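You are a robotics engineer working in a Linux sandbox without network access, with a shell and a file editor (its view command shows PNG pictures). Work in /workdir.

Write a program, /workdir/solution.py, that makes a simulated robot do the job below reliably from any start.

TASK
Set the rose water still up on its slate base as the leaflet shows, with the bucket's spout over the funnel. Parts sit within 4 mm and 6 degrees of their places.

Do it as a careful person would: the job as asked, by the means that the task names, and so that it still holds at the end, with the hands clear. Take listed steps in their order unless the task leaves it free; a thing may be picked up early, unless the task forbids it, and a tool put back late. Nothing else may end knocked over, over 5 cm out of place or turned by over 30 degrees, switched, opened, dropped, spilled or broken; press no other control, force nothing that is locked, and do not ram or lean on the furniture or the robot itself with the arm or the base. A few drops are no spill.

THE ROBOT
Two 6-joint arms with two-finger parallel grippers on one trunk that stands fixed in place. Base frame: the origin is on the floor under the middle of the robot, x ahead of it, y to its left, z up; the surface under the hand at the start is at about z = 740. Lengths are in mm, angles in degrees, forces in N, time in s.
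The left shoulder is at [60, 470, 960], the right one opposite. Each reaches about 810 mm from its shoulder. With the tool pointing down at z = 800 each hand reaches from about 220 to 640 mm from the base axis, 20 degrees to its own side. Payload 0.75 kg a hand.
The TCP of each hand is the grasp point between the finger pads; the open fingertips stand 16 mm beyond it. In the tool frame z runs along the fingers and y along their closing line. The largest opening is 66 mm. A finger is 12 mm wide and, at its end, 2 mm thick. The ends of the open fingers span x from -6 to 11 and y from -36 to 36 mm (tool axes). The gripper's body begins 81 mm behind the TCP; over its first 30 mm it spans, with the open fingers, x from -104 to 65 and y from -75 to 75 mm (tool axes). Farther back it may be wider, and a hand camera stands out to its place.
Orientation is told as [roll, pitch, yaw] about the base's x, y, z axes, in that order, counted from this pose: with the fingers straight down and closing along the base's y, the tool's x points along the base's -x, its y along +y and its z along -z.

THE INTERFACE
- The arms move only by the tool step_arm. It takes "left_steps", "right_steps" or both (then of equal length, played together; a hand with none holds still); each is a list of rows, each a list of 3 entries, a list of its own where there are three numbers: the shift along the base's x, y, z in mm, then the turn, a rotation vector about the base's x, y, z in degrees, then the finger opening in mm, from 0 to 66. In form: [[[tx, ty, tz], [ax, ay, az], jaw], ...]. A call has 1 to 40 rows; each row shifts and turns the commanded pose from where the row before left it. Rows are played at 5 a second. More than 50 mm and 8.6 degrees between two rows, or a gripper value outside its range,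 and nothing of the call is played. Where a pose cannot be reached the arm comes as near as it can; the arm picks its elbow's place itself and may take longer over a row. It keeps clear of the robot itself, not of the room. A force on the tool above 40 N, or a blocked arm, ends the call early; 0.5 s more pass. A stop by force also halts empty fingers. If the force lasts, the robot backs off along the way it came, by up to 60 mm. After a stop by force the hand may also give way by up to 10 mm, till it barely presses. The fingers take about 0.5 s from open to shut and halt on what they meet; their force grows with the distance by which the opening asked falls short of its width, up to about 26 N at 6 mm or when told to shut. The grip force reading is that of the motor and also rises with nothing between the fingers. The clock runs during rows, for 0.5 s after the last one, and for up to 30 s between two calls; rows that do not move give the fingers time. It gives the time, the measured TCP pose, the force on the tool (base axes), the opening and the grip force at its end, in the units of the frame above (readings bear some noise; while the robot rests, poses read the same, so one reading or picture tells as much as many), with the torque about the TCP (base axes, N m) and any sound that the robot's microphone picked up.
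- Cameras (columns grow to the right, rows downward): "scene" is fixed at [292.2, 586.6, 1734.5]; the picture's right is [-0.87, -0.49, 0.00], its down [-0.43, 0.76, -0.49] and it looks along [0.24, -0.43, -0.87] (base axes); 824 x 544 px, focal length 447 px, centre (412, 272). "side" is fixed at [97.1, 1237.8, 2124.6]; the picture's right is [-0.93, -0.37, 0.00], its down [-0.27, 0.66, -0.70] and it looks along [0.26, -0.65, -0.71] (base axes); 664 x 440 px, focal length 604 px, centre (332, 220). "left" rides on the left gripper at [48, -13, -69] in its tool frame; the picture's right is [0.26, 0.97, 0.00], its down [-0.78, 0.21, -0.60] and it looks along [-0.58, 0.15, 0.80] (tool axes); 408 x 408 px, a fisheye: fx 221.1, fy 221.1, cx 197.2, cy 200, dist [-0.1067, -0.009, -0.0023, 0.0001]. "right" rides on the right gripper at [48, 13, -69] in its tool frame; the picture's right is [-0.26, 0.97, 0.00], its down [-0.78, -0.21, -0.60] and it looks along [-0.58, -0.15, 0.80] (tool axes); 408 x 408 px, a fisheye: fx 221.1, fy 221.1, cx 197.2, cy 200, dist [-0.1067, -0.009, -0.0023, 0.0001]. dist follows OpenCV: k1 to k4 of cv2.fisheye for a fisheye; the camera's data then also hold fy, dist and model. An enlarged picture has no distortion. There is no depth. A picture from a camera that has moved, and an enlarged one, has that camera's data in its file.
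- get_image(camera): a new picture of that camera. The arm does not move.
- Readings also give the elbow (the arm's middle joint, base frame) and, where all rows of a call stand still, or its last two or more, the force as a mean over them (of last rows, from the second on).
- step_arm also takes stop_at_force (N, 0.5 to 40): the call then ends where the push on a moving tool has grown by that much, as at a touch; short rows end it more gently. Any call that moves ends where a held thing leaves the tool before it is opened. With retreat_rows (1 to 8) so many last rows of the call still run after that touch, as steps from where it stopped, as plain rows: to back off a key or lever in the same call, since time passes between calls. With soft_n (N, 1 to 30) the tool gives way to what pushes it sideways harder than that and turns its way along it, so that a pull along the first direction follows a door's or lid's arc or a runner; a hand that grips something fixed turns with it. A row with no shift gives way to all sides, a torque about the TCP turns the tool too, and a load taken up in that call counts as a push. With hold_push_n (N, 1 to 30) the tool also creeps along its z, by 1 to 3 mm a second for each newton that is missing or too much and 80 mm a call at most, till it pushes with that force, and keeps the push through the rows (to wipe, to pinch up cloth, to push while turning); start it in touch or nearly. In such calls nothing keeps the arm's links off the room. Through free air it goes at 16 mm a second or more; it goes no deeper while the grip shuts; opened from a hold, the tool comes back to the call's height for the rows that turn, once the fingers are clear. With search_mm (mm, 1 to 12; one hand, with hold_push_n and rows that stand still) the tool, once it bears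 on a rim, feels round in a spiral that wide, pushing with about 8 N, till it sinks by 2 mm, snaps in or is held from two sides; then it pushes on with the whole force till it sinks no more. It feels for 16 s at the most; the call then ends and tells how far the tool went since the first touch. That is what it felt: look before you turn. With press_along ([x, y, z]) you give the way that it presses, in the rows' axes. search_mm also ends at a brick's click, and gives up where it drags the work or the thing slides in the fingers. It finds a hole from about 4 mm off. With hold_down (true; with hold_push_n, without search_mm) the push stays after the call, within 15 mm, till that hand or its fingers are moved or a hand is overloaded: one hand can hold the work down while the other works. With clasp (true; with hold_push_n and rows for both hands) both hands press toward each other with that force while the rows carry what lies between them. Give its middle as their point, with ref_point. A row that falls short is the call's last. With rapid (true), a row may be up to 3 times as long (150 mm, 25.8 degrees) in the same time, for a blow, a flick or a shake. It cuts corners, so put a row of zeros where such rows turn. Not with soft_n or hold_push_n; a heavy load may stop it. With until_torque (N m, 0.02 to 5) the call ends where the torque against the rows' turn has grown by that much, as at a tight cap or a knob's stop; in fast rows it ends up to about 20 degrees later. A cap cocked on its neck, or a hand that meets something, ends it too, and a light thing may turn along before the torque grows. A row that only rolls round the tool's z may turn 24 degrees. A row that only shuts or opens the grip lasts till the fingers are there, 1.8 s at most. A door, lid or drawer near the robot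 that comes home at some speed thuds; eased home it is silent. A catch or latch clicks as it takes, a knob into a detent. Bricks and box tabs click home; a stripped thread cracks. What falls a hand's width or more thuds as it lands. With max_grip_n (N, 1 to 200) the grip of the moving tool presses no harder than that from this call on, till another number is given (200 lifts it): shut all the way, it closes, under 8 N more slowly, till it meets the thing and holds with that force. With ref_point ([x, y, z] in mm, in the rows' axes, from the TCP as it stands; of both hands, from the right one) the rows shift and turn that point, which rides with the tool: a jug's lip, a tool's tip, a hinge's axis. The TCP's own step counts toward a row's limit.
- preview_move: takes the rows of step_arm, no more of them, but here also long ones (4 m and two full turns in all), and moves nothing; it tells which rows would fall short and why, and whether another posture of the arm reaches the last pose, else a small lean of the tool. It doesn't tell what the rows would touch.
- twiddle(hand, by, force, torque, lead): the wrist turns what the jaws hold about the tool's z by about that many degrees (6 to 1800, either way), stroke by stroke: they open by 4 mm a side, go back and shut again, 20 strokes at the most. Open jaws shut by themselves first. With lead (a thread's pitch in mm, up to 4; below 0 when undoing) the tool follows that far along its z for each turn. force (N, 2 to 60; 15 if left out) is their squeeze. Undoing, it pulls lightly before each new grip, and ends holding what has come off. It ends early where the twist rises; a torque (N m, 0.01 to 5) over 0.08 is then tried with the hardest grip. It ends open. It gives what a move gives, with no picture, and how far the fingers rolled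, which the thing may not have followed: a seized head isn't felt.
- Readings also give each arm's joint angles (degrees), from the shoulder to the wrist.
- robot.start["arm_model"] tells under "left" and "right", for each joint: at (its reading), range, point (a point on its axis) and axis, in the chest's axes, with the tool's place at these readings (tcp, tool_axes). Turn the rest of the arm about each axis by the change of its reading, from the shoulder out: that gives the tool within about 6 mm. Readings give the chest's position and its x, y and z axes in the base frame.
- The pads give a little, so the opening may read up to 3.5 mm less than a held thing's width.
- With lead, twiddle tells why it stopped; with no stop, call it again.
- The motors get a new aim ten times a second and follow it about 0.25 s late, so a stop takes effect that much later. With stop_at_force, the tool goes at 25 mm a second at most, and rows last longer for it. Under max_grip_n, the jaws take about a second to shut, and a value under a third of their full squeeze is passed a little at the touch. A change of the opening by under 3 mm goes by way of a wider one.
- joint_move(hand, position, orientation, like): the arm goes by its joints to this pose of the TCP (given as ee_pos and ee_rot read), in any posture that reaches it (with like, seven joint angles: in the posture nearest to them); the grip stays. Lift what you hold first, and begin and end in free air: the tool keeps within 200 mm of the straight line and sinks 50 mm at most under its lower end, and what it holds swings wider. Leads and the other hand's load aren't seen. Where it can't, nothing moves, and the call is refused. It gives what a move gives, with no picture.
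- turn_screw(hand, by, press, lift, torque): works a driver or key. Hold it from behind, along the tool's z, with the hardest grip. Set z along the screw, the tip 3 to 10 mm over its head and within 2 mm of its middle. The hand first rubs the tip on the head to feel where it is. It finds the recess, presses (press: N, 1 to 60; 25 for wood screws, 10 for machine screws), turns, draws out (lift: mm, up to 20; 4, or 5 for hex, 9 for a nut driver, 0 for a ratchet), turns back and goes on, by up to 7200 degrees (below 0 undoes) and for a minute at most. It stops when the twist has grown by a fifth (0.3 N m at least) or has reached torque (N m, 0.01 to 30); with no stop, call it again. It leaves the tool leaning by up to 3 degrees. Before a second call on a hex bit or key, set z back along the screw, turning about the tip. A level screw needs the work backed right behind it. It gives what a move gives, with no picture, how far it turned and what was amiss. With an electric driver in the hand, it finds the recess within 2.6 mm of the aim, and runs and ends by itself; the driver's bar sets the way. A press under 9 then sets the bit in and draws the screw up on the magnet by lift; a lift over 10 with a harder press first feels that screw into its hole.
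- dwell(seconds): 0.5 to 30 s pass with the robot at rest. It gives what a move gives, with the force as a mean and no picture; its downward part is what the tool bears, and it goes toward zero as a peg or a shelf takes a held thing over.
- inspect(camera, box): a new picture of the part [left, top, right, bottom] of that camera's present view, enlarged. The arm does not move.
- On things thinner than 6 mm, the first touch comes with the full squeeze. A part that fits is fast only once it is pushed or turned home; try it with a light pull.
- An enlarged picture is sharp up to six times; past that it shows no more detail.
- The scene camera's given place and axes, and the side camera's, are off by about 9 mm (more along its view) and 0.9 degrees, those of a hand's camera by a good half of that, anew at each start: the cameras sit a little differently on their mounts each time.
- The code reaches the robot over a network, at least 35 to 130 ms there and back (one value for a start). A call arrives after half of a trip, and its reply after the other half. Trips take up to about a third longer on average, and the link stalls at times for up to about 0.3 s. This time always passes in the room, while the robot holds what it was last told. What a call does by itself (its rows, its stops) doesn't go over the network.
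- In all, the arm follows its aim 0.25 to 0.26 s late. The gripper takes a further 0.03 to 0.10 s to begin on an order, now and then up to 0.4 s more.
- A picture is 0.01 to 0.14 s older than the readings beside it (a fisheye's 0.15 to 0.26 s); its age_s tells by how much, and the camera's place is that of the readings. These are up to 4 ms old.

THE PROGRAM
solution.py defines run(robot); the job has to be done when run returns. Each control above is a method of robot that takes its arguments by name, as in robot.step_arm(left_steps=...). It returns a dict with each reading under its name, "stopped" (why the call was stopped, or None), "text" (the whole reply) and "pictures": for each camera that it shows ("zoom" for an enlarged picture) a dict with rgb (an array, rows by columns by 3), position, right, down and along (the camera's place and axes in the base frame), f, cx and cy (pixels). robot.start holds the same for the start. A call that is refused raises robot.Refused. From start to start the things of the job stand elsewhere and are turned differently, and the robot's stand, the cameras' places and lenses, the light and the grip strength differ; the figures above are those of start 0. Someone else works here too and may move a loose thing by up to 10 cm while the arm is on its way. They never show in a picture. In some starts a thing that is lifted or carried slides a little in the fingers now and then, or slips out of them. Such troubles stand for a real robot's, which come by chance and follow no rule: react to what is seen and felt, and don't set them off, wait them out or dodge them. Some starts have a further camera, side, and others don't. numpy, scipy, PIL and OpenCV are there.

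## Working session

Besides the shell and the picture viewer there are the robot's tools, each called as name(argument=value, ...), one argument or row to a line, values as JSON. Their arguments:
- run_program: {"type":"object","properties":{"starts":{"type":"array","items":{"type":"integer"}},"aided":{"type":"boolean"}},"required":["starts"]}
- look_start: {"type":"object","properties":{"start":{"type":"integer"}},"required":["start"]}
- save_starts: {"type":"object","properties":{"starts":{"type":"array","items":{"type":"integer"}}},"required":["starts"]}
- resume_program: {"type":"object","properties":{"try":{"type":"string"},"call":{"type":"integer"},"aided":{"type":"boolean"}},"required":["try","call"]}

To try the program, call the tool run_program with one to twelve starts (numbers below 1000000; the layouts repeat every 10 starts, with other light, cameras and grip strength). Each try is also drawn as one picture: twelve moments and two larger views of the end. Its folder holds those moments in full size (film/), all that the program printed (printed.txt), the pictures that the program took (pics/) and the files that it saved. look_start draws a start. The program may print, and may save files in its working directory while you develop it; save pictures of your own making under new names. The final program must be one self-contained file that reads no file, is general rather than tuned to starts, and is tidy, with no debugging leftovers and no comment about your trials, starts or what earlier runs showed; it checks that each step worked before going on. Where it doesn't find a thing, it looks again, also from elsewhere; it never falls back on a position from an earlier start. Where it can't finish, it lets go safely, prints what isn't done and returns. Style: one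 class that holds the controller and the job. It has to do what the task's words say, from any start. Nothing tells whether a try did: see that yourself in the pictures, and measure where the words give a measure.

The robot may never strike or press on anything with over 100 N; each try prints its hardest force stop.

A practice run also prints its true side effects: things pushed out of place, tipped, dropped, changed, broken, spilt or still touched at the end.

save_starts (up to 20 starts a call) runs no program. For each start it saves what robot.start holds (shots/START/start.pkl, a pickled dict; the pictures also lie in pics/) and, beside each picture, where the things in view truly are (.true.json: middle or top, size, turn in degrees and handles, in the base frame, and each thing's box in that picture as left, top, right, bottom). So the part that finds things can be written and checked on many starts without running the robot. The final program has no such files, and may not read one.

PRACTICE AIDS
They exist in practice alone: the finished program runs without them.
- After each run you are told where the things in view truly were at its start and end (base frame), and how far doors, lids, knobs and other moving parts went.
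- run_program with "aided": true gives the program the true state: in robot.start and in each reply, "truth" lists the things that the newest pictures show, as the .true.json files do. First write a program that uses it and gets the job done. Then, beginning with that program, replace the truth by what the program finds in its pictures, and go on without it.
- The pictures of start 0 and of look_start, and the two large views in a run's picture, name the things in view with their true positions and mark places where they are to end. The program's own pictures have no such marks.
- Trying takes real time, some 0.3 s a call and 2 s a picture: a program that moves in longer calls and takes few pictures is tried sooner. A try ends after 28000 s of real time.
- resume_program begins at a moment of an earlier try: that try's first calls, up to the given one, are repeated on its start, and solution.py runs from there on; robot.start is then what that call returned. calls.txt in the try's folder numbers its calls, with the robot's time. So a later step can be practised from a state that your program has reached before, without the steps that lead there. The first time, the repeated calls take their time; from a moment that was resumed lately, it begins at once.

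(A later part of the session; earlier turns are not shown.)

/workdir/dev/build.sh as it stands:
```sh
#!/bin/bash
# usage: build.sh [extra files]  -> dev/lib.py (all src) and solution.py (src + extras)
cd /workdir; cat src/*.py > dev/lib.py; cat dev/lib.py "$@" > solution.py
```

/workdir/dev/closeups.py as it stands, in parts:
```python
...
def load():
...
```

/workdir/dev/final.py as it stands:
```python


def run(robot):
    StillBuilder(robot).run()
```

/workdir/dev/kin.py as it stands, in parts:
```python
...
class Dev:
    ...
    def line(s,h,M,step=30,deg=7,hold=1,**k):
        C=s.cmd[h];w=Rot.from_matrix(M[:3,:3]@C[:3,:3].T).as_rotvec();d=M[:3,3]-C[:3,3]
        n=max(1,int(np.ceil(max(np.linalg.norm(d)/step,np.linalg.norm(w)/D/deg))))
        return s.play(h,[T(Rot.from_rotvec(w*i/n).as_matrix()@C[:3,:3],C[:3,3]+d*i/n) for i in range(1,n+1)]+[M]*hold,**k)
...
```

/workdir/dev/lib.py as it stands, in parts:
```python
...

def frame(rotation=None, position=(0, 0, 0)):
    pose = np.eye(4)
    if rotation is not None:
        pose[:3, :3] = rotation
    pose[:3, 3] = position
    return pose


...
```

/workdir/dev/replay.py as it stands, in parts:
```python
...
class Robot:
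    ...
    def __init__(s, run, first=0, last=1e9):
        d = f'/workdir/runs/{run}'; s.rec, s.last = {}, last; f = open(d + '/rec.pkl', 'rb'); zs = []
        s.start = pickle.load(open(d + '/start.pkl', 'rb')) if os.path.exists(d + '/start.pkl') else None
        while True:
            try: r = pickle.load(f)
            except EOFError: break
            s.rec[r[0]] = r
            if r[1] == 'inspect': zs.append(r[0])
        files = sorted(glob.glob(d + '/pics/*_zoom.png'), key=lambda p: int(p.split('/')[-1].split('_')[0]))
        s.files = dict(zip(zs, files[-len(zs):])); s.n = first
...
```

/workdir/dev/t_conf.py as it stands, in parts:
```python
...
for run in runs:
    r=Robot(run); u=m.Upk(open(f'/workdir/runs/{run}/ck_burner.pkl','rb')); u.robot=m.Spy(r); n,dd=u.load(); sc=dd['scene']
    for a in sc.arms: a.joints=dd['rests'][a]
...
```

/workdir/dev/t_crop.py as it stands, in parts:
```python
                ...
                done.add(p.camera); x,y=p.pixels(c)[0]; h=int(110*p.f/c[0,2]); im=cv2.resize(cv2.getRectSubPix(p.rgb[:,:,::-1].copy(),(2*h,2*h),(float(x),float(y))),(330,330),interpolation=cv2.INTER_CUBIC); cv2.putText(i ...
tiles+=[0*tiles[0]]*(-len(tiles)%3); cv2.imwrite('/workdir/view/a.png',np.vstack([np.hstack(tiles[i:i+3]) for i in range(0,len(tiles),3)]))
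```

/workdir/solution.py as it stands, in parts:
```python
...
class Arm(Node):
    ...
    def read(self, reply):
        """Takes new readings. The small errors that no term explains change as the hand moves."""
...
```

```bash
cd /workdir; echo '{"limit":3600}' > dev/conf.json; cp -r src bak/src_035; dev/build.sh dev/final.py; cp solution.py bak/final_035.py; wc solution.py; awk 'length>120' solution.py; grep -n "open(\|import \|truth\|pickle\|trace\|start[0-9]\|print(" solution.py; python - <<'E'
import ast,re,collections
src=open('/workdir/solution.py').read(); t=ast.parse(src)
words=collections.Counter(re.findall(r'[A-Za-z_]\w*',src))
defs=set()
for n in ast.walk(t):
    if isinstance(n,(ast.FunctionDef,ast.ClassDef)): defs.add(n.name)
    if isinstance(n,ast.Name) and isinstance(n.ctx,ast.Store): defs.add(n.id)
    if isinstance(n,ast.Attribute) and isinstance(n.ctx,ast.Store): defs.add(n.attr)
    if isinstance(n,ast.alias): defs.add(n.asname or n.name)
loads={n.id for n in ast.walk(t) if isinstance(n,ast.Name) and isinstance(n.ctx,ast.Load)}|{n.attr for n in ast.walk(t) if isinstance(n,ast.Attribute) and isinstance(n.ctx,ast.Load)}
print('never read:',sorted(defs-loads))
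for f in ast.walk(t):
    if isinstance(f,ast.FunctionDef):
        st={n.id for n in ast.walk(f) if isinstance(n,ast.Name) and isinstance(n.ctx,ast.Store)}|{a.arg for a in f.args.args}
        ld={n.id for n in ast.walk(f) if isinstance(n,ast.Name) and isinstance(n.ctx,ast.Load)}
        if st-ld-{'_'}: print(f.name,st-ld-{'_'})
E
sed -n 1,60p solution.py
```

```text
  2358  15481 129089 solution.py
9:from collections import Counter
10:from contextlib import contextmanager, suppress
11:from functools import cached_property, lru_cache
12:from itertools import islice, product
14:import cv2
15:import numpy as np
16:from scipy.linalg import block_diag
17:from scipy.sparse.csgraph import dijkstra
18:from scipy.spatial import ConvexHull
19:from scipy.spatial.distance import cdist
20:from scipy.spatial.transform import Rotation
1614:    def is_open(self, thing, moves, plenty=1):
1625:                    if self.is_open(thing, {part: spot}, 3 if part is thing else .5):
1638:            if self.is_open(part, {}):
1644:        for part in later if not self.is_open(thing, {}, .5) else ():
1645:            if norm(part.centre - thing.centre) < 250 and self.is_open(thing, {part: shift(-1000 * EZ)}, .5):
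2314:            if thing.known and thing.centre[2] < LOOSE_TOP and not self.planner.is_open(thing, {}, .05):
2337:                print(trouble)
2348:            print(trouble)
2354:        print("Not in place: " + ", ".join(missing) if missing else "The still is set up.")
never read: ['_']
relative {'self'}
"""Sets the rose water still up on its slate base.

The robot knows the shapes of the parts and finds them by their edges in its pictures. One filter holds
what it believes about cameras, arms and things. Part by part, in the leaflet's order, it plans a grip,
picks the part up, lowers it into its socket under the eye of its hand's camera, and checks that it sits.
Lengths are in mm and angles in radians. A pose is a 4 x 4 matrix; a twist is a shift and a rotation vector.
"""

from collections import Counter
from contextlib import contextmanager, suppress
from functools import cached_property, lru_cache
from itertools import islice, product

import cv2
import numpy as np
from scipy.linalg import block_diag
from scipy.sparse.csgraph import dijkstra
from scipy.spatial import ConvexHull
from scipy.spatial.distance import cdist
from scipy.spatial.transform import Rotation

DEG = np.pi / 180
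EX, EY, EZ = np.eye(3)


# ---------------------------------------------------------------- rigid motion

def norm(v):
    return np.sqrt(np.einsum("...i,...i->...", v, v))


def cross(a, b):
    return a[..., [1, 2, 0]] * b[..., [2, 0, 1]] - a[..., [2, 0, 1]] * b[..., [1, 2, 0]]


def unit(v):
    return v / (norm(v)[..., None] + 1e-12)


def skew(v):
    return np.array([[0, -v[2], v[1]], [v[2], 0, -v[0]], [-v[1], v[0], 0.0]])


def turn(vector):
    """Rotation matrix of a rotation vector."""
    return cv2.Rodrigues(np.asarray(vector, float))[0]


def turn_vector(matrix):
    return Rotation.from_matrix(matrix).as_rotvec()


def angle_between(a, b):
    return np.arctan2(norm(cross(a, b)), np.sum(a * b, axis=-1))


def swing(a, b):
    """The smallest rotation that takes direction a to direction b."""
    return turn(unit(cross(a, b)) * angle_between(a, b))
```

```bash
cd /workdir; python - <<'E'
import ast,tokenize,io
src=open('solution.py').read()
for tok in tokenize.generate_tokens(io.StringIO(src).readline):
    if tok.type==tokenize.COMMENT: print(tok.start[0],tok.line.strip()[:130])
t=ast.parse(src)
for n in ast.walk(t):
    if isinstance(n,(ast.FunctionDef,ast.ClassDef)) and n.lineno<1400 and ast.get_docstring(n): print(n.lineno,n.name,':',ast.get_docstring(n).replace('\n',' ')[:200])
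E
```

```text
26 # ---------------------------------------------------------------- rigid motion
141 # ---------------------------------------------------------------------- solids
319 # ---------------------------------------------------------------------- things
320 # A thing's own frame has its origin under the middle of its foot, z up. Colours are shares of red, green and blue.
467 # ------------------------------------------------------------------ estimation
468 # Cameras, arms and things are frames in one tree. One Kalman filter holds the errors of them all.
586 # ------------------------------------------------------------------------ arms
587 # Joints: waist, shoulder, elbow, forearm roll, wrist pitch, wrist roll, in radians.
759 # ---------------------------------------------------------------------- vision
760 # Poses in this section are in the camera's frame; twists are in its axes, about the shape's centre.
987 # ----------------------------------------------------------------------- scene
1404 # -------------------------------------------------------------------- planning
1406 FAR = 30.0                                          # gaps wider than this count as free air
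1407 LIFT, BACK, HOVER = 32.0, 45.0, 25.0                # straight ways: off the table, along the fingers, over a socket
1408 STRIDE = np.array([500, 500, 400, 120, 200, 80])    # what a radian of each joint counts as in a way's length
1410 LAMP_SIDE = 440                                     # free width from the cooler board's middle toward the floor lamp
1764 # ------------------------------------------------------------------------- job
1768 LOOSE_TOP = TABLE + 80      # no part that rests on table, board or slate has its middle higher
1793 # -- moving
1884 # -- looking
1924 # -- finding
2087 # -- handling
44 turn : Rotation matrix of a rotation vector.
57 swing : The smallest rotation that takes direction a to direction b.
82 nudge : The pose turned by twist[3:] about the pivot and shifted by twist[:3].
88 lever : Carries a twist over to a pivot that lies `arm` away from its own.
95 about : Rotation matrices for turns about the moving axes named, one for each row of angles.
106 twist_between : The twist about the pivot that takes one pose to the other.
112 both : Turns the axes of a twist.
117 spread : Covariance of a twist with these standard deviations, given for all axes or for each.
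122 thin_out : One of the points for each cube of this size.
127 circle : Cosines and sines of so many even steps round a circle.
143 Solid : A body with `grid`, its surface as rows of closed loops, and a signed `distance`.
165 Profile : Distances from a line through points of a plane, negative inside if it is closed, as a table.
187 Lathe : An outline of (radius, height) points turned about an upright axis at x, y.
201 Tube : A round tube along a path of (x, z) points in the plane y = 0.
217 Block : A convex solid through loops of as many corners each.
243 grid_faces : The four corners of each face of a surface grid, and its normal, as long as twice its area.
250 grid_edges : Both ends of each edge of a surface grid, and the normals of its two faces.
258 evenly : Indices that pick `count` items evenly by their sizes.
264 Shape : A rigid union of solids, with short pieces of all its edges.  `clarity` is how well those show; between the two heights `vague` they are not to be relied on. A shape with a `front` can only be told fr
334 upright : A place to pinch on the thing's own axis: its frame (z along the round piece) and width.
339 end_to_end : The two ways to pinch a short thing by its ends.
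344 Kind : What is known of a thing before it is seen.  `on` names what it stands in when it is in place, and the point of that where each of its `feet` lies then; `depth` is how far it sinks in there. It looks 
390 list_kinds : The furniture of the job, then the parts in the leaflet's order.
470 Filter : The joint covariance of the errors of all its members.
508 Node : A frame with an uncertain pose in its parent; its error is a twist in its own axes.
539 Thing : A part or a piece of furniture.  `tried` holds the hand poses at which it has been pinched so far, `hints` the places that looked like it, `denials` those where a close look did not find it, and `evid
597 links : Elbows, wrists and tool poses for rows of joint angles, in the shoulder's frame.
607 joints_for : Joint angles with elbow and wrist bent forward; out of reach, the elbow reads below its range.
624 finger_shape : The two fingers in the tool's frame.
633 hand_balls : Balls (x, y, z, radius) in the tool's frame: FINGER_BALLS over the fingers, then those over the rest.
646 Arm : One arm: what its motors read and were told, and where that truly puts its hand.  It is `adrift` while the aim that its motors hold is not known.
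765 Picture : An undistorted picture, the camera node that took it, and the patch of table to search in it.
857 Outline : The edges that a shape at some pose draws in a picture.
877 Fit : A shape's pose as one picture shows it, with how sure and how good that is.
909 fit_near : The best fit of the shape among the poses that the covariance allows around the guess.
936 detail_seen : How much of a thing's detail, such as a spout, is seen at a pose, less how much of it is missed.
950 best_spin : The turn about its own axis at which a thing's edges beyond its core are best met, and how well.
961 scan : Slides the shape over the places (x, y, z) in each rest pose; gives each place's best score and pose.
998 behind_balls : Which points the balls that cover some arms hide from the eye.
1006 Scene : All that is believed about cameras, arms and things, and how pictures change it.  `misses` tells for each camera how often it has lately failed to see things that ought to stay put.
151 cuts : Which of the rays from the points come nearer to the solid than the margin.
288 patches : For each coloured solid: its colour, points all over it and their normals.
303 hides : Which of the lines from the points to the eye come nearer to the shape than the margin.
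308 contour : About `count` wanted edge pieces that show from the eye, which lie on an outline, and the share wanted.
369 rests : Poses on a flat: upright (level 0), lying as it can by itself (1), or propped up anyhow (2).
476 enrol : Takes in a member with `absorb`; gives its slice of the state.
483 surprise : The squared size of a measurement's miss, in standard errors.
487 update : Takes in a measurement; `measure` gives its jacobian, miss and noise at the present estimate.
501 redefine : From now on the errors in the slot are `rows` times the present state, plus noise.
532 jacobian : How the filter's errors move this frame, as a twist in base axes about the pivot.
556 covers : Which points lie over the slab that a piece of furniture stands on.
561 put : Believes the thing at the pose, with the errors of the node `beside` and more of its own.
570 confirm : Takes in whether a close look has left the thing where it was believed.
575 hand_to : Leaves the thing where it is and lets it ride with another parent, or with none.
673 read : Takes new readings. The small errors that no term explains change as the hand moves.
687 terms : What each joint's error is made of: a constant, its angle, and the lever of the load on it.
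703 solve : The readings at which the hand truly has these poses.
710 within_reach : The hand's pose, leant a little about the foot of what it holds if the arm is too short for it.
718 aim_for : The aim that holds the arm's weight at a posture, and overcomes each joint's friction in its `way`.
732 balls : Centres for each row of joints, and radii, of balls that cover fingers, hand and arm, in that order.
741 turns : The twist about the pivot that each joint gives the hand.
786 edges : For each of BINS directions, how clearly each pixel lies on an edge across it, from 0 to 127.
797 erase : Leaves the edges under the mask out of all later searches.
801 edge_maps : For each direction, stacked, how near an edge across it is, less what is usual around.
812 agreement : For each column of pixel places, how well edges with these normals, one to a row, are met there.
819 busy : Whether there are edges enough around each point for a thing of this radius.
826 crossings : Along each normal, the offsets at which an edge crosses it squarely, and how clear each is.
842 colour_miss : How far the hues at the shape's place are from its own; nothing very dark passes for a colour.
870 motion : Pixels that each edge moves along its direction for each unit of a twist.
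1035 foreseen : For a while, has the scene as it will be when a thing's turn comes, with some parts moved to other poses.
1045 ground : The height of the table, board or slate under each point.
1052 remoteness : How far places are from the nearer shoulder, as seen from above.
1056 out_of_the_way : Which places on the table lie under or behind the leaflet, or too far from both shoulders.
1062 topmost : The last of the parts that are piled on a thing, or the thing itself if it is free to be lifted.
1072 sockets : Where the feet of a thing belong.
1076 seat : Where a thing belongs: upright, and along the slate or from one of its sockets to the other.
1083 offset : How far the feet of a thing are beside and above the goal, and by what angle it is turned from it.
1091 is_home : Whether a thing is believed to sit in its socket, with a margin to what the job allows.
1096 is_sunk : Whether a loose part is believed so deep in the ground that something else must have been taken for it.
1101 doubt : The standard error of a point of a thing as seen from another frame, in its worst direction.
1106 note_resting : Takes in that a loose thing touches the flat under it, and stands upright if it nearly does.
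1121 note_pinched : Takes in that the fingers have shut on a thing: they hold it midway, square to their closing line.
1132 note_seated : Takes in that a thing stands upright in its socket.
1146 window : The part of a camera's picture that shows the points with a margin in mm, or None.
1169 in_sight : The points of a thing that nothing else hides from a camera.
1174 carrier : The arm that a camera rides on, or None.
1178 screen : A test for which points are hidden from an eye, which may ride `behind` the fingers of an arm.  A point that is believed under the ground counts as seen where its ray meets the ground.
1199 screen_of : The same for a picture, with points in its camera's frame.
1205 relative : A node's pose in a camera's frame, and how the filter's errors move it there.
1210 measurement : The fit as the filter takes it in; `floor` is what it cannot know, however clear the edges.
1222 take_in : Corrects the beliefs by a fit. One that they cannot explain is dropped, or if clear, the thing has moved.
1243 track : Looks for a thing about where it is believed: True if seen, False if not, None if that cannot be told.
1265 check_turn : Turns a thing about its axis if its detail is seen elsewhere than it is believed.
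1275 check_ends : Turns a thing end for end if it could rest so, and fits clearly better.
1283 find_fingers : Learns from the edges of its own fingers where a hand's camera sits.
1294 explain : Takes the edges of all that is known out of the picture, so that searches see only the rest.
1312 peaks : The poses in a picture's patch of table that best meet a thing's edges, in sight and of about its hue.
1339 candidates : Fits of a thing at rest anywhere in the pictures, with what each is worth.
1363 discover : Finds things in the pictures and gives each in turn; the clearest come first and keep others off.  A thing that covers few pixels cannot fit sharply, so less is asked of it.
1389 clashes : Whether the thing at this pose would stand in another one.
```

run_program(
  starts=[4310,58121,9072,31553,704,82415,1666,47327,250018,6639,913741,77702],
)

```text
start 4310: the program ran to its end; ended at 669 s after 494 calls; force stops 0; side effects: none; picture: runs/036_start4310/film.png
truly, at the start (base frame, mm): slate still base middle [510.0, -20.0, 757.0], turned -90.0 degrees; spirit burner middle [366.0, 314.0, 761.0], turned 114.0 degrees; brass wick holder middle [391.0, 88.0, 753.0], turned 150.0 degrees; black pot stand middle [506.0, 487.0, 768.0], turned 179.0 degrees; copper pot middle [527.0, 209.0, 788.0], turned -71.0 degrees; sieve plate middle [625.0, 261.0, 760.0], turned -4.0 degrees; copper column middle [446.0, 367.0, 785.0], turned -76.0 degrees; rose petal basket middle [604.0, 353.0, 778.0], turned 134.0 degrees; onion dome middle [635.0, 62.0, 771.0], turned -4.0 degrees; rose water bottle middle [579.0, -359.0, 795.0], turned 155.0 degrees; drip funnel middle [618.0, -244.0, 770.0], turned -120.0 degrees; wooden pillar middle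 [616.0, -510.0, 808.0], turned -138.0 degrees; cooling bucket middle [498.0, -234.0, 790.0], turned 25.0 degrees; cooling coil middle [678.0, -70.0, 786.0], turned 141.0 degrees; arched steam pipe middle [472.0, -403.0, 773.0], turned 102.0 degrees; boiler parts board middle [471.0, 294.0, 748.0], turned -90.0 degrees
truly, at the end (base frame, mm): slate still base middle [510.0, -20.0, 757.0], turned -90.0 degrees; spirit burner middle [510.0, 72.0, 770.0], turned 121.0 degrees; brass wick holder middle [511.0, 71.0, 784.0], turned 164.0 degrees; black pot stand middle [510.0, 72.0, 786.0], turned 128.0 degrees; copper pot middle [510.0, 72.0, 841.0], turned -82.0 degrees; sieve plate middle [511.0, 72.0, 877.0], turned -26.0 degrees; copper column middle [511.0, 72.0, 904.0], turned -111.0 degrees; rose petal basket middle [511.0, 72.0, 923.0], turned 104.0 degrees; onion dome middle [511.0, 71.0, 959.0], turned -31.0 degrees; rose water bottle middle [510.0, -120.0, 804.0], turned -175.0 degrees; drip funnel middle [510.0, -120.0, 851.0], turned -100.0 degrees; wooden pillar middle [510.0, -48.0, 826.0], turned -101.0 degrees; cooling bucket middle [510.0, -71.0, 924.0], turned -90.0 degrees; cooling coil middle [510.0, -49.0, 943.0], turned 146.0 degrees; arched steam pipe middle [511.0, 11.0, 1002.0], turned -90.0 degrees
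the stand is not where it was
The still is set up.

start 58121: the program ran to its end; ended at 883 s after 558 calls; force stops 0; side effects: none; picture: runs/036_start58121/film.png
truly, at the start (base frame, mm): slate still base middle [653.0, -107.0, 757.0], turned -6.0 degrees; spirit burner middle [505.0, 17.0, 752.0], turned 65.0 degrees; brass wick holder middle [355.0, 283.0, 762.0], turned 48.0 degrees; black pot stand middle [362.0, 435.0, 768.0], turned 126.0 degrees; copper pot middle [388.0, 2.0, 779.0], turned -19.0 degrees; sieve plate middle [453.0, 230.0, 762.0], turned -90.0 degrees; copper column middle [498.0, 460.0, 766.0], turned -1.0 degrees; rose petal basket middle [622.0, 62.0, 769.0], turned -111.0 degrees; onion dome middle [690.0, 349.0, 764.0], turned 112.0 degrees; rose water bottle middle [410.0, -359.0, 795.0], turned 128.0 degrees; drip funnel middle [703.0, -313.0, 761.0], turned 69.0 degrees; wooden pillar middle [772.0, -396.0, 808.0], turned -139.0 degrees; cooling bucket middle [522.0, -327.0, 790.0], turned -21.0 degrees; cooling coil middle [317.0, -374.0, 786.0], turned 104.0 degrees; arched steam pipe middle [417.0, -492.0, 768.0], turned 129.0 degrees; boiler parts board middle [490.0, 245.0, 748.0], turned -90.0 degrees
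truly, at the end (base frame, mm): slate still base middle [653.0, -107.0, 757.0], turned -6.0 degrees; spirit burner middle [562.0, -99.0, 770.0], turned 51.0 degrees; brass wick holder middle [561.0, -99.0, 784.0], turned 129.0 degrees; black pot stand middle [562.0, -99.0, 786.0], turned -23.0 degrees; copper pot middle [562.0, -99.0, 841.0], turned -41.0 degrees; sieve plate middle [562.0, -98.0, 877.0], turned 157.0 degrees; copper column middle [562.0, -98.0, 904.0], turned -169.0 degrees; rose petal basket middle [562.0, -99.0, 923.0], turned -132.0 degrees; onion dome middle [562.0, -99.0, 959.0], turned 110.0 degrees; rose water bottle middle [753.0, -117.0, 804.0], turned -118.0 degrees; drip funnel middle [753.0, -118.0, 851.0], turned 55.0 degrees; wooden pillar middle [682.0, -110.0, 826.0], turned -114.0 degrees; cooling bucket middle [704.0, -112.0, 924.0], turned -6.0 degrees; cooling coil middle [681.0, -109.0, 943.0], turned 27.0 degrees; arched steam pipe middle [621.0, -104.0, 1002.0], turned -5.0 degrees
the bottle needs another grip
The still is set up.

start 9072: the program ran to its end; ended at 975 s after 671 calls; force stops 0; side effects: none; picture: runs/036_start9072/film.png
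truly, at the start (base frame, mm): slate still base middle [537.0, -17.0, 757.0], turned 85.0 degrees; spirit burner middle [355.0, -149.0, 752.0], turned 59.0 degrees; brass wick holder middle [607.0, 277.0, 753.0], turned -34.0 degrees; black pot stand middle [284.0, 412.0, 773.0], turned 30.0 degrees; copper pot middle [425.0, 230.0, 788.0], turned -90.0 degrees; sieve plate middle [306.0, 120.0, 753.0], turned -49.0 degrees; copper column middle [581.0, 459.0, 776.0], turned 148.0 degrees; rose petal basket middle [379.0, 436.0, 774.0], turned -164.0 degrees; onion dome middle [639.0, 208.0, 769.0], turned -76.0 degrees; rose water bottle middle [433.0, -340.0, 795.0], turned 12.0 degrees; drip funnel middle [304.0, -291.0, 770.0], turned -115.0 degrees; wooden pillar middle [579.0, -393.0, 817.0], turned 150.0 degrees; cooling bucket middle [313.0, -529.0, 764.0], turned -172.0 degrees; cooling coil middle [567.0, -511.0, 786.0], turned 112.0 degrees; arched steam pipe middle [367.0, -2.0, 764.0], turned -144.0 degrees; cooler parts board middle [444.0, -323.0, 752.0], turned -90.0 degrees
truly, at the end (base frame, mm): slate still base middle [537.0, -17.0, 757.0], turned 85.0 degrees; spirit burner middle [528.0, -109.0, 770.0], turned 31.0 degrees; brass wick holder middle [528.0, -109.0, 784.0], turned -114.0 degrees; black pot stand middle [529.0, -108.0, 786.0], turned 151.0 degrees; copper pot middle [529.0, -108.0, 841.0], turned -15.0 degrees; sieve plate middle [530.0, -108.0, 877.0], turned -92.0 degrees; copper column middle [530.0, -108.0, 904.0], turned 158.0 degrees; rose petal basket middle [531.0, -108.0, 923.0], turned 26.0 degrees; onion dome middle [530.0, -109.0, 959.0], turned -64.0 degrees; rose water bottle middle [547.0, 83.0, 804.0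], turned -75.0 degrees; drip funnel middle [546.0, 82.0, 851.0], turned 90.0 degrees; wooden pillar middle [540.0, 11.0, 826.0], turned 58.0 degrees; cooling bucket middle [542.0, 33.0, 924.0], turned 84.0 degrees; cooling coil middle [540.0, 11.0, 943.0], turned 63.0 degrees; arched steam pipe middle [535.0, -49.0, 1002.0], turned -95.0 degrees
the right arm stopped in row 10 (right hand): the held thing left the tool; the commanded pose is now the measured one
the dome is not where it was
the dome is not where it was
The still is set up.

start 31553: the program ran to its end; ended at 738 s after 479 calls; force stops 0; side effects: none; picture: runs/036_start31553/film.png
truly, at the start (base frame, mm): slate still base middle [514.0, -120.0, 757.0], turned -89.0 degrees; spirit burner middle [399.0, -165.0, 752.0], turned 167.0 degrees; brass wick holder middle [432.0, 212.0, 762.0], turned -114.0 degrees; black pot stand middle [400.0, 340.0, 775.0], turned -112.0 degrees; copper pot middle [450.0, 109.0, 788.0], turned -94.0 degrees; sieve plate middle [382.0, -42.0, 753.0], turned -56.0 degrees; copper column middle [547.0, 419.0, 766.0], turned 177.0 degrees; rose petal basket middle [584.0, 157.0, 778.0], turned 80.0 degrees; onion dome middle [492.0, 208.0, 780.0], turned -5.0 degrees; rose water bottle middle [743.0, -533.0, 786.0], turned -180.0 degrees; drip funnel middle [354.0, -345.0, 770.0], turned -73.0 degrees; wooden pillar middle [593.0, -629.0, 764.0], turned -7.0 degrees; cooling bucket middle [419.0, -542.0, 792.0], turned 141.0 degrees; cooling coil middle [375.0, -243.0, 786.0], turned 157.0 degrees; arched steam pipe middle [733.0, -263.0, 764.0], turned -130.0 degrees; boiler parts board middle [501.0, 203.0, 748.0], turned -91.0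 degrees
truly, at the end (base frame, mm): slate still base middle [514.0, -120.0, 757.0], turned -89.0 degrees; spirit burner middle [512.0, -29.0, 770.0], turned 168.0 degrees; brass wick holder middle [512.0, -29.0, 784.0], turned 171.0 degrees; black pot stand middle [513.0, -28.0, 786.0], turned 83.0 degrees; copper pot middle [512.0, -28.0, 841.0], turned -104.0 degrees; sieve plate middle [513.0, -28.0, 877.0], turned -53.0 degrees; copper column middle [513.0, -28.0, 904.0], turned -1.0 degrees; rose petal basket middle [513.0, -29.0, 923.0], turned 8.0 degrees; onion dome middle [513.0, -28.0, 959.0], turned -109.0 degrees; rose water bottle middle [516.0, -220.0, 804.0], turned -147.0 degrees; drip funnel middle [516.0, -220.0, 851.0], turned -69.0 degrees; wooden pillar middle [514.0, -148.0, 826.0], turned -28.0 degrees; cooling bucket middle [515.0, -170.0, 924.0], turned -89.0 degrees; cooling coil middle [514.0, -147.0, 943.0], turned -60.0 degrees; arched steam pipe middle [514.0, -87.0, 1002.0], turned -89.0 degrees
The still is set up.

start 704: the program ran to its end; ended at 842 s after 537 calls; force stops 0; side effects: none; picture: runs/036_start704/film.png
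truly, at the start (base frame, mm): slate still base middle [510.0, -70.0, 757.0], turned -90.0 degrees; spirit burner middle [663.0, -89.0, 752.0], turned -23.0 degrees; brass wick holder middle [428.0, 112.0, 753.0], turned -100.0 degrees; black pot stand middle [331.0, 305.0, 774.0], turned -36.0 degrees; copper pot middle [504.0, 261.0, 788.0], turned 27.0 degrees; sieve plate middle [383.0, 60.0, 753.0], turned -9.0 degrees; copper column middle [493.0, 365.0, 785.0], turned 81.0 degrees; rose petal basket middle [376.0, 459.0, 769.0], turned -95.0 degrees; onion dome middle [617.0, 267.0, 780.0], turned -41.0 degrees; rose water bottle middle [453.0, -265.0, 795.0], turned -62.0 degrees; drip funnel middle [471.0, -381.0, 770.0], turned -116.0 degrees; wooden pillar middle [624.0, -596.0, 764.0], turned -1.0 degrees; cooling bucket middle [712.0, -288.0, 764.0], turned 70.0 degrees; cooling coil middle [349.0, -34.0, 786.0], turned 91.0 degrees; arched steam pipe middle [406.0, -108.0, 764.0], turned -98.0 degrees; boiler parts board middle [490.0, 245.0, 748.0], turned -90.0 degrees
truly, at the end (base frame, mm): slate still base middle [510.0, -70.0, 757.0], turned -90.0 degrees; spirit burner middle [511.0, 22.0, 770.0], turned 6.0 degrees; brass wick holder middle [510.0, 21.0, 784.0], turned -97.0 degrees; black pot stand middle [510.0, 22.0, 786.0], turned 97.0 degrees; copper pot middle [510.0, 23.0, 841.0], turned 24.0 degrees; sieve plate middle [510.0, 23.0, 877.0], turned -12.0 degrees; copper column middle [509.0, 23.0, 904.0], turned 73.0 degrees; rose petal basket middle [509.0, 23.0, 923.0], turned 2.0 degrees; onion dome middle [510.0, 23.0, 959.0], turned -61.0 degrees; rose water bottle middle [510.0, -169.0, 804.0], turned -49.0 degrees; drip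 funnel middle [511.0, -169.0, 851.0], turned -94.0 degrees; wooden pillar middle [510.0, -98.0, 826.0], turned 44.0 degrees; cooling bucket middle [510.0, -121.0, 924.0], turned -90.0 degrees; cooling coil middle [511.0, -97.0, 943.0], turned 79.0 degrees; arched steam pipe middle [511.0, -37.0, 1002.0], turned -90.0 degrees
The still is set up.

start 82415: the program ran to its end; ended at 699 s after 465 calls; force stops 0; side effects: none; picture: runs/036_start82415/film.png
truly, at the start (base frame, mm): slate still base middle [450.0, -104.0, 757.0], turned 3.0 degrees; spirit burner middle [343.0, 241.0, 761.0], turned 29.0 degrees; brass wick holder middle [351.0, 362.0, 748.0], turned -68.0 degrees; black pot stand middle [560.0, 151.0, 777.0], turned -65.0 degrees; copper pot middle [425.0, 130.0, 788.0], turned -90.0 degrees; sieve plate middle [477.0, 277.0, 762.0], turned 0.0 degrees; copper column middle [416.0, 427.0, 776.0], turned 115.0 degrees; rose petal basket middle [369.0, 20.0, 769.0], turned -63.0 degrees; onion dome middle [517.0, 34.0, 771.0], turned -6.0 degrees; rose water bottle middle [523.0, -502.0, 795.0], turned 60.0 degrees; drip funnel middle [624.0, -633.0, 761.0], turned 39.0 degrees; wooden pillar middle [370.0, -642.0, 808.0], turned 123.0 degrees; cooling bucket middle [338.0, -424.0, 790.0], turned 54.0 degrees; cooling coil middle [472.0, -245.0, 786.0], turned 121.0 degrees; arched steam pipe middle [329.0, -243.0, 764.0], turned -39.0 degrees; boiler parts board middle [440.0, 195.0, 748.0], turned -90.0 degrees
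truly, at the end (base frame, mm): slate still base middle [450.0, -104.0, 757.0], turned 3.0 degrees; spirit burner middle [358.0, -110.0, 770.0], turned 145.0 degrees; brass wick holder middle [359.0, -110.0, 784.0], turned 92.0 degrees; black pot stand middle [358.0, -109.0, 786.0], turned -94.0 degrees; copper pot middle [358.0, -109.0, 841.0], turned -107.0 degrees; sieve plate middle [359.0, -109.0, 877.0], turned 102.0 degrees; copper column middle [359.0, -109.0, 904.0], turned -157.0 degrees; rose petal basket middle [360.0, -108.0, 923.0], turned -67.0 degrees; onion dome middle [359.0, -109.0, 959.0], turned -4.0 degrees; rose water bottle middle [550.0, -98.0, 804.0], turned 96.0 degrees; drip funnel middle [551.0, -97.0, 851.0], turned 94.0 degrees; wooden pillar middle [478.0, -102.0, 826.0], turned -168.0 degrees; cooling bucket middle [501.0, -101.0, 924.0], turned 3.0 degrees; cooling coil middle [478.0, -102.0, 943.0], turned 122.0 degrees; arched steam pipe middle [419.0, -105.0, 1002.0], turned 4.0 degrees; cooler parts board middle [440.0, -435.0, 752.0], turned -90.0 degrees
The still is set up.

start 1666: the program ran to its end; ended at 1214 s after 834 calls; force stops 0; side effects: none; picture: runs/036_start1666/film.png
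truly, at the start (base frame, mm): slate still base middle [583.0, -78.0, 757.0], turned 173.0 degrees; spirit burner middle [555.0, 208.0, 761.0], turned 158.0 degrees; brass wick holder middle [310.0, 66.0, 753.0], turned 124.0 degrees; black pot stand middle [479.0, 487.0, 768.0], turned 60.0 degrees; copper pot middle [524.0, 353.0, 788.0], turned -73.0 degrees; sieve plate middle [307.0, 482.0, 753.0], turned 29.0 degrees; copper column middle [503.0, 52.0, 776.0], turned -11.0 degrees; rose petal basket middle [329.0, 335.0, 778.0], turned 13.0 degrees; onion dome middle [580.0, 62.0, 771.0], turned -3.0 degrees; rose water bottle middle [333.0, -113.0, 786.0], turned -47.0 degrees; drip funnel middle [306.0, -458.0, 753.0], turned 108.0 degrees; wooden pillar middle [637.0, -265.0, 808.0], turned -57.0 degrees; cooling bucket middle [443.0, -217.0, 790.0], turned -2.0 degrees; cooling coil middle [665.0, -374.0, 786.0], turned 80.0 degrees; arched steam pipe middle [318.0, -317.0, 768.0], turned -37.0 degrees; boiler parts board middle [440.0, 295.0, 748.0], turned -90.0 degrees
truly, at the end (base frame, mm): slate still base middle [583.0, -78.0, 757.0], turned 173.0 degrees; spirit burner middle [675.0, -89.0, 770.0], turned 73.0 degrees; brass wick holder middle [675.0, -88.0, 784.0], turned 34.0 degrees; black pot stand middle [675.0, -88.0, 786.0], turned -29.0 degrees; copper pot middle [676.0, -88.0, 841.0], turned -129.0 degrees; sieve plate middle [676.0, -88.0, 877.0], turned -29.0 degrees; copper column middle [676.0, -87.0, 904.0], turned -16.0 degrees; rose petal basket middle [676.0, -86.0, 923.0], turned -63.0 degrees; onion dome middle [675.0, -87.0, 959.0], turned -10.0 degrees; rose water bottle middle [483.0, -65.0, 804.0], turned -33.0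 degrees; drip funnel middle [483.0, -65.0, 851.0], turned -9.0 degrees; wooden pillar middle [556.0, -74.0, 826.0], turned -35.0 degrees; cooling bucket middle [533.0, -71.0, 924.0], turned 170.0 degrees; cooling coil middle [556.0, -74.0, 943.0], turned 163.0 degrees; arched steam pipe middle [615.0, -81.0, 1002.0], turned 174.0 degrees; boiler parts board middle [440.0, 295.0, 748.0], turned -90.0 degrees
the burner is not where it was
the funnel is not where it was
the funnel is not where it was
the funnel is not where it was
the funnel is not where it was
the funnel is not where it was
the funnel is not where it was
The still is set up.

start 47327: the program ran to its end; ended at 816 s after 605 calls; force stops 0; side effects: none; picture: runs/036_start47327/film.png
truly, at the start (base frame, mm): slate still base middle [488.0, -5.0, 757.0], turned -13.0 degrees; spirit burner middle [467.0, 375.0, 761.0], turned -5.0 degrees; brass wick holder middle [495.0, 448.0, 753.0], turned -69.0 degrees; black pot stand middle [594.0, 282.0, 777.0], turned 71.0 degrees; copper pot middle [443.0, 167.0, 788.0], turned -177.0 degrees; sieve plate middle [536.0, 151.0, 762.0], turned -137.0 degrees; copper column middle [615.0, 170.0, 785.0], turned 100.0 degrees; rose petal basket middle [518.0, 300.0, 778.0], turned -87.0 degrees; onion dome middle [621.0, 479.0, 771.0], turned -113.0 degrees; rose water bottle middle [316.0, -286.0, 786.0], turned -86.0 degrees; drip funnel middle [368.0, -160.0, 761.0], turned -83.0 degrees; wooden pillar middle [692.0, -175.0, 808.0], turned -167.0 degrees; cooling bucket middle [605.0, -435.0, 790.0], turned -169.0 degrees; cooling coil middle [490.0, -165.0, 786.0], turned 118.0 degrees; arched steam pipe middle [420.0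, -275.0, 768.0], turned 98.0 degrees; cooler parts board middle [494.0, -352.0, 752.0], turned -91.0 degrees
truly, at the end (base frame, mm): slate still base middle [488.0, -5.0, 757.0], turned -13.0 degrees; spirit burner middle [399.0, 16.0, 770.0], turned -42.0 degrees; brass wick holder middle [399.0, 16.0, 784.0], turned -122.0 degrees; black pot stand middle [400.0, 15.0, 786.0], turned 32.0 degrees; copper pot middle [400.0, 15.0, 841.0], turned 170.0 degrees; sieve plate middle [400.0, 15.0, 877.0], turned -160.0 degrees; copper column middle [400.0, 14.0, 904.0], turned 72.0 degrees; rose petal basket middle [401.0, 14.0, 923.0], turned -131.0 degrees; onion dome middle [399.0, 14.0, 959.0], turned -174.0 degrees; rose water bottle middle [586.0, -28.0, 804.0], turned 124.0 degrees; drip funnel middle [585.0, -28.0, 851.0], turned -72.0 degrees; wooden pillar middle [516.0, -11.0, 826.0], turned -38.0 degrees; cooling bucket middle [539.0, -16.0, 924.0], turned -13.0 degrees; cooling coil middle [517.0, -10.0, 943.0], turned 43.0 degrees; arched steam pipe middle [458.0, 2.0, 1002.0], turned -12.0 degrees
the pillar does not go in
The still is set up.

start 250018: the program ran to its end; ended at 1088 s after 680 calls; force stops 0; side effects: none; picture: runs/036_start250018/film.png
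truly, at the start (base frame, mm): slate still base middle [641.0, 129.0, 757.0], turned -1.0 degrees; spirit burner middle [358.0, 401.0, 761.0], turned -105.0 degrees; brass wick holder middle [671.0, 393.0, 753.0], turned 1.0 degrees; black pot stand middle [328.0, 523.0, 774.0], turned -117.0 degrees; copper pot middle [318.0, 292.0, 782.0], turned 0.0 degrees; sieve plate middle [392.0, 189.0, 753.0], turned 133.0 degrees; copper column middle [476.0, 418.0, 785.0], turned -18.0 degrees; rose petal basket middle [490.0, 266.0, 769.0], turned -169.0 degrees; onion dome middle [464.0, 576.0, 780.0], turned -156.0 degrees; rose water bottle middle [479.0, -393.0, 786.0], turned -13.0 degrees; drip funnel middle [501.0, -271.0, 770.0], turned -156.0 degrees; wooden pillar middle [702.0, -389.0, 808.0], turned 33.0 degrees; cooling bucket middle [616.0, -104.0, 790.0], turned 51.0 degrees; cooling coil middle [634.0, 10.0, 786.0], turned -145.0 degrees; arched steam pipe middle [411.0, -133.0, 773.0], turned -23.0 degrees; cooler parts board middle [473.0, -174.0, 752.0], turned -90.0 degrees
truly, at the end (base frame, mm): slate still base middle [641.0, 129.0, 757.0], turned -1.0 degrees; spirit burner middle [550.0, 131.0, 770.0], turned -165.0 degrees; brass wick holder middle [550.0, 131.0, 784.0], turned -24.0 degrees; black pot stand middle [549.0, 132.0, 786.0], turned -69.0 degrees; copper pot middle [548.0, 132.0, 841.0], turned -159.0 degrees; sieve plate middle [548.0, 132.0, 877.0], turned 140.0 degrees; copper column middle [548.0, 132.0, 904.0], turned -49.0 degrees; rose petal basket middle [548.0, 132.0, 923.0], turned -155.0 degrees; onion dome middle [548.0, 132.0, 959.0], turned -65.0 degrees; rose water bottle middle [740.0, 127.0, 804.0], turned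 -11.0 degrees; drip funnel middle [741.0, 127.0, 851.0], turned -37.0 degrees; wooden pillar middle [669.0, 129.0, 826.0], turned -11.0 degrees; cooling bucket middle [692.0, 129.0, 924.0], turned 0.0 degrees; cooling coil middle [669.0, 129.0, 943.0], turned 129.0 degrees; arched steam pipe middle [609.0, 131.0, 1002.0], turned -1.0 degrees; cooler parts board middle [473.0, -174.0, 752.0], turned -90.0 degrees
the left arm stopped in row 10 (left hand): the held thing left the tool; the commanded pose is now the measured one
The still is set up.

start 6639: the program ran to its end; ended at 701 s after 472 calls; force stops 0; side effects: none; picture: runs/036_start6639/film.png
truly, at the start (base frame, mm): slate still base middle [460.0, -20.0, 757.0], turned -90.0 degrees; spirit burner middle [299.0, 0.0, 752.0], turned -125.0 degrees; brass wick holder middle [289.0, 480.0, 753.0], turned 126.0 degrees; black pot stand middle [355.0, 416.0, 777.0], turned -115.0 degrees; copper pot middle [626.0, -25.0, 779.0], turned -74.0 degrees; sieve plate middle [519.0, 433.0, 759.0], turned 156.0 degrees; copper column middle [590.0, 113.0, 776.0], turned -43.0 degrees; rose petal basket middle [534.0, 271.0, 778.0], turned -40.0 degrees; onion dome middle [341.0, 98.0, 771.0], turned 73.0 degrees; rose water bottle middle [638.0, -128.0, 786.0], turned 100.0 degrees; drip funnel middle [291.0, -484.0, 761.0], turned 19.0 degrees; wooden pillar middle [427.0, -514.0, 808.0], turned -14.0 degrees; cooling bucket middle [546.0, -295.0, 790.0], turned 73.0 degrees; cooling coil middle [331.0, -125.0, 786.0], turned -10.0 degrees; arched steam pipe middle [330.0, -335.0, 768.0], turned 19.0 degrees; boiler parts board middle [440.0, 295.0, 748.0], turned -90.0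 degrees
truly, at the end (base frame, mm): slate still base middle [460.0, -20.0, 757.0], turned -90.0 degrees; spirit burner middle [460.0, 72.0, 770.0], turned -102.0 degrees; brass wick holder middle [460.0, 72.0, 784.0], turned 66.0 degrees; black pot stand middle [460.0, 72.0, 786.0], turned -143.0 degrees; copper pot middle [461.0, 72.0, 841.0], turned -62.0 degrees; sieve plate middle [460.0, 72.0, 877.0], turned 111.0 degrees; copper column middle [461.0, 72.0, 904.0], turned -30.0 degrees; rose petal basket middle [461.0, 72.0, 923.0], turned -52.0 degrees; onion dome middle [461.0, 73.0, 959.0], turned 81.0 degrees; rose water bottle middle [461.0, -120.0, 804.0], turned 112.0 degrees; drip funnel middle [460.0, -120.0, 851.0], turned 93.0 degrees; wooden pillar middle [460.0, -48.0, 826.0], turned 52.0 degrees; cooling bucket middle [460.0, -71.0, 924.0], turned -90.0 degrees; cooling coil middle [459.0, -48.0, 943.0], turned 2.0 degrees; arched steam pipe middle [461.0, 12.0, 1002.0], turned -91.0 degrees; boiler parts board middle [440.0, 295.0, 748.0], turned -90.0 degrees
The still is set up.

start 913741: the program ran to its end; ended at 868 s after 558 calls; force stops 0; side effects: none; picture: runs/036_start913741/film.png
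truly, at the start (base frame, mm): slate still base middle [653.0, -107.0, 757.0], turned -6.0 degrees; spirit burner middle [505.0, 17.0, 752.0], turned 65.0 degrees; brass wick holder middle [355.0, 283.0, 762.0], turned 48.0 degrees; black pot stand middle [362.0, 435.0, 768.0], turned 126.0 degrees; copper pot middle [388.0, 2.0, 779.0], turned -19.0 degrees; sieve plate middle [453.0, 230.0, 762.0], turned -90.0 degrees; copper column middle [498.0, 460.0, 766.0], turned -1.0 degrees; rose petal basket middle [622.0, 62.0, 769.0], turned -111.0 degrees; onion dome middle [690.0, 349.0, 764.0], turned 112.0 degrees; rose water bottle middle [410.0, -359.0, 795.0], turned 128.0 degrees; drip funnel middle [703.0, -313.0, 761.0], turned 69.0 degrees; wooden pillar middle [772.0, -396.0, 808.0], turned -139.0 degrees; cooling bucket middle [522.0, -327.0, 790.0], turned -21.0 degrees; cooling coil middle [317.0, -374.0, 786.0], turned 104.0 degrees; arched steam pipe middle [417.0, -492.0, 768.0], turned 129.0 degrees; cooler parts board middle [490.0, -385.0, 752.0], turned -90.0 degrees
truly, at the end (base frame, mm): slate still base middle [653.0, -107.0, 757.0], turned -6.0 degrees; spirit burner middle [563.0, -98.0, 770.0], turned 37.0 degrees; brass wick holder middle [563.0, -98.0, 784.0], turned 171.0 degrees; black pot stand middle [562.0, -98.0, 786.0], turned -15.0 degrees; copper pot middle [562.0, -98.0, 841.0], turned -31.0 degrees; sieve plate middle [563.0, -97.0, 877.0], turned 160.0 degrees; copper column middle [562.0, -98.0, 904.0], turned -164.0 degrees; rose petal basket middle [562.0, -98.0, 923.0], turned -129.0 degrees; onion dome middle [562.0, -98.0, 959.0], turned 23.0 degrees; rose water bottle middle [753.0, -118.0, 804.0], turned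 20.0 degrees; drip funnel middle [753.0, -117.0, 851.0], turned 57.0 degrees; wooden pillar middle [682.0, -110.0, 826.0], turned -57.0 degrees; cooling bucket middle [704.0, -113.0, 924.0], turned -6.0 degrees; cooling coil middle [682.0, -110.0, 943.0], turned -122.0 degrees; arched steam pipe middle [622.0, -104.0, 1002.0], turned -6.0 degrees
The still is set up.

start 77702: the program ran to its end; ended at 842 s after 506 calls; force stops 0; side effects: none; picture: runs/036_start77702/film.png
truly, at the start (base frame, mm): slate still base middle [537.0, -17.0, 757.0], turned 85.0 degrees; spirit burner middle [355.0, -149.0, 752.0], turned 59.0 degrees; brass wick holder middle [607.0, 277.0, 753.0], turned -34.0 degrees; black pot stand middle [284.0, 412.0, 773.0], turned 30.0 degrees; copper pot middle [425.0, 230.0, 788.0], turned -90.0 degrees; sieve plate middle [306.0, 120.0, 753.0], turned -49.0 degrees; copper column middle [581.0, 459.0, 776.0], turned 148.0 degrees; rose petal basket middle [379.0, 436.0, 774.0], turned -164.0 degrees; onion dome middle [639.0, 208.0, 769.0], turned -76.0 degrees; rose water bottle middle [433.0, -340.0, 795.0], turned 12.0 degrees; drip funnel middle [304.0, -291.0, 770.0], turned -115.0 degrees; wooden pillar middle [579.0, -393.0, 817.0], turned 150.0 degrees; cooling bucket middle [313.0, -529.0, 764.0], turned -172.0 degrees; cooling coil middle [567.0, -511.0, 786.0], turned 112.0 degrees; arched steam pipe middle [367.0, -2.0, 764.0], turned -144.0 degrees; cooler parts board middle [444.0, -323.0, 752.0], turned -90.0 degrees
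truly, at the end (base frame, mm): slate still base middle [537.0, -17.0, 757.0], turned 85.0 degrees; spirit burner middle [528.0, -109.0, 770.0], turned 48.0 degrees; brass wick holder middle [528.0, -110.0, 784.0], turned -120.0 degrees; black pot stand middle [528.0, -109.0, 786.0], turned 159.0 degrees; copper pot middle [529.0, -109.0, 841.0], turned -17.0 degrees; sieve plate middle [529.0, -108.0, 877.0], turned -91.0 degrees; copper column middle [529.0, -109.0, 904.0], turned 154.0 degrees; rose petal basket middle [530.0, -110.0, 923.0], turned 27.0 degrees; onion dome middle [530.0, -109.0, 959.0], turned -65.0 degrees; rose water bottle middle [547.0, 83.0, 804.0], turned -66.0 degrees; drip funnel middle [547.0, 83.0, 851.0], turned 90.0 degrees; wooden pillar middle [539.0, 11.0, 826.0], turned 64.0 degrees; cooling bucket middle [541.0, 34.0, 924.0], turned 84.0 degrees; cooling coil middle [538.0, 11.0, 943.0], turned 74.0 degrees; arched steam pipe middle [534.0, -49.0, 1002.0], turned -94.0 degrees
The still is set up.
```

```bash
cd /workdir; ls runs/036_start1666; cat dev/check.py | head -40; sed -n 1,5p runs/036_start1666/calls.txt; ls runs/036_start1666/pics | wc -l; ls runs/036_start1666/pics | sed -n 600,612p
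```

```text
calls.txt
film
film.png
pics
printed.txt
solution.py
import sys,numpy as np
N='burner wick stand pot sieve column basket dome bottle funnel pillar bucket coil pipe'.split()
X=[-92]*8+[100,100,28,51,28,-32]; Z=[770,784,786,841,877,904,923,959,804,851,826,924,943,1002]
for line in sys.stdin:
    if not line.strip(): continue
    v=list(map(float,line.split())); s,(x,y,a),P,(b,p)=int(v[0]),v[1:4],np.reshape(v[4:46],(14,3)),v[46:]
    E=P-np.c_[x+np.cos(np.radians(a))*np.array(X),y+np.sin(np.radians(a))*np.array(X),Z]; e=np.linalg.norm(E,axis=1)
    print(s,'worst %.1f mm (%s)'%(e.max(),N[e.argmax()]),'bucket %d deg'%((b-a+180)%360-180),'pipe %d deg'%((p-a+90)%180-90))
1 1.2 s joint_move
2 5.6 s step_arm
3 6.5 s joint_move
4 11.1 s step_arm
5 11.2 s inspect
1066
561_zoom.png
562_zoom.json
562_zoom.png
563_zoom.json
563_zoom.png
564_zoom.json
564_zoom.png
565_zoom.json
565_zoom.png
566_zoom.json
566_zoom.png
567_zoom.json
567_zoom.png
```

View /workdir/runs/036_start1666/film.png

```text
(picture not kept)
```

```bash
cd /workdir; cat > dev/pz.py <<'E'
# pz.py RUN t0 t1 [cam] -> montage of zoom pictures taken by hand cameras between robot times
import sys,glob,json,cv2,numpy as np
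run,t0,t1=sys.argv[1],float(sys.argv[2]),float(sys.argv[3]); d=f'/workdir/runs/{run}'
calls=[l.split() for l in open(d+'/calls.txt')]; zs=[(int(c[0]),float(c[1])) for c in calls if c[3]=='inspect']
files=sorted(glob.glob(d+'/pics/*_zoom.png'),key=lambda p:int(p.split('/')[-1].split('_')[0]))[-len(zs):]; ims=[]
for (n,t),f in zip(zs,files):
    j=json.load(open(f[:-3]+'json')); pos=j['position']
    if t0<=t<=t1 and pos[2]<1400:
        im=cv2.imread(f); k=300/max(im.shape[:2]); im=cv2.resize(im,None,fx=k,fy=k); c=np.zeros((300,300,3),'u1'); c[:im.shape[0],:im.shape[1]]=im[:300,:300]
        cv2.putText(c,f'#{n} {t:.0f}s',(5,22),0,.7,(0,255,255),2); ims.append(c)
ims=ims[::int(sys.argv[4]) if len(sys.argv)>4 else 1]; print(len(ims))
while len(ims)%6: ims.append(ims[0]*0)
cv2.imwrite('/workdir/view/a.png',np.vstack([np.hstack(ims[i:i+6]) for i in range(0,len(ims),6)]))
E
python dev/pz.py 036_start1666 745 965
```

```text
30
```

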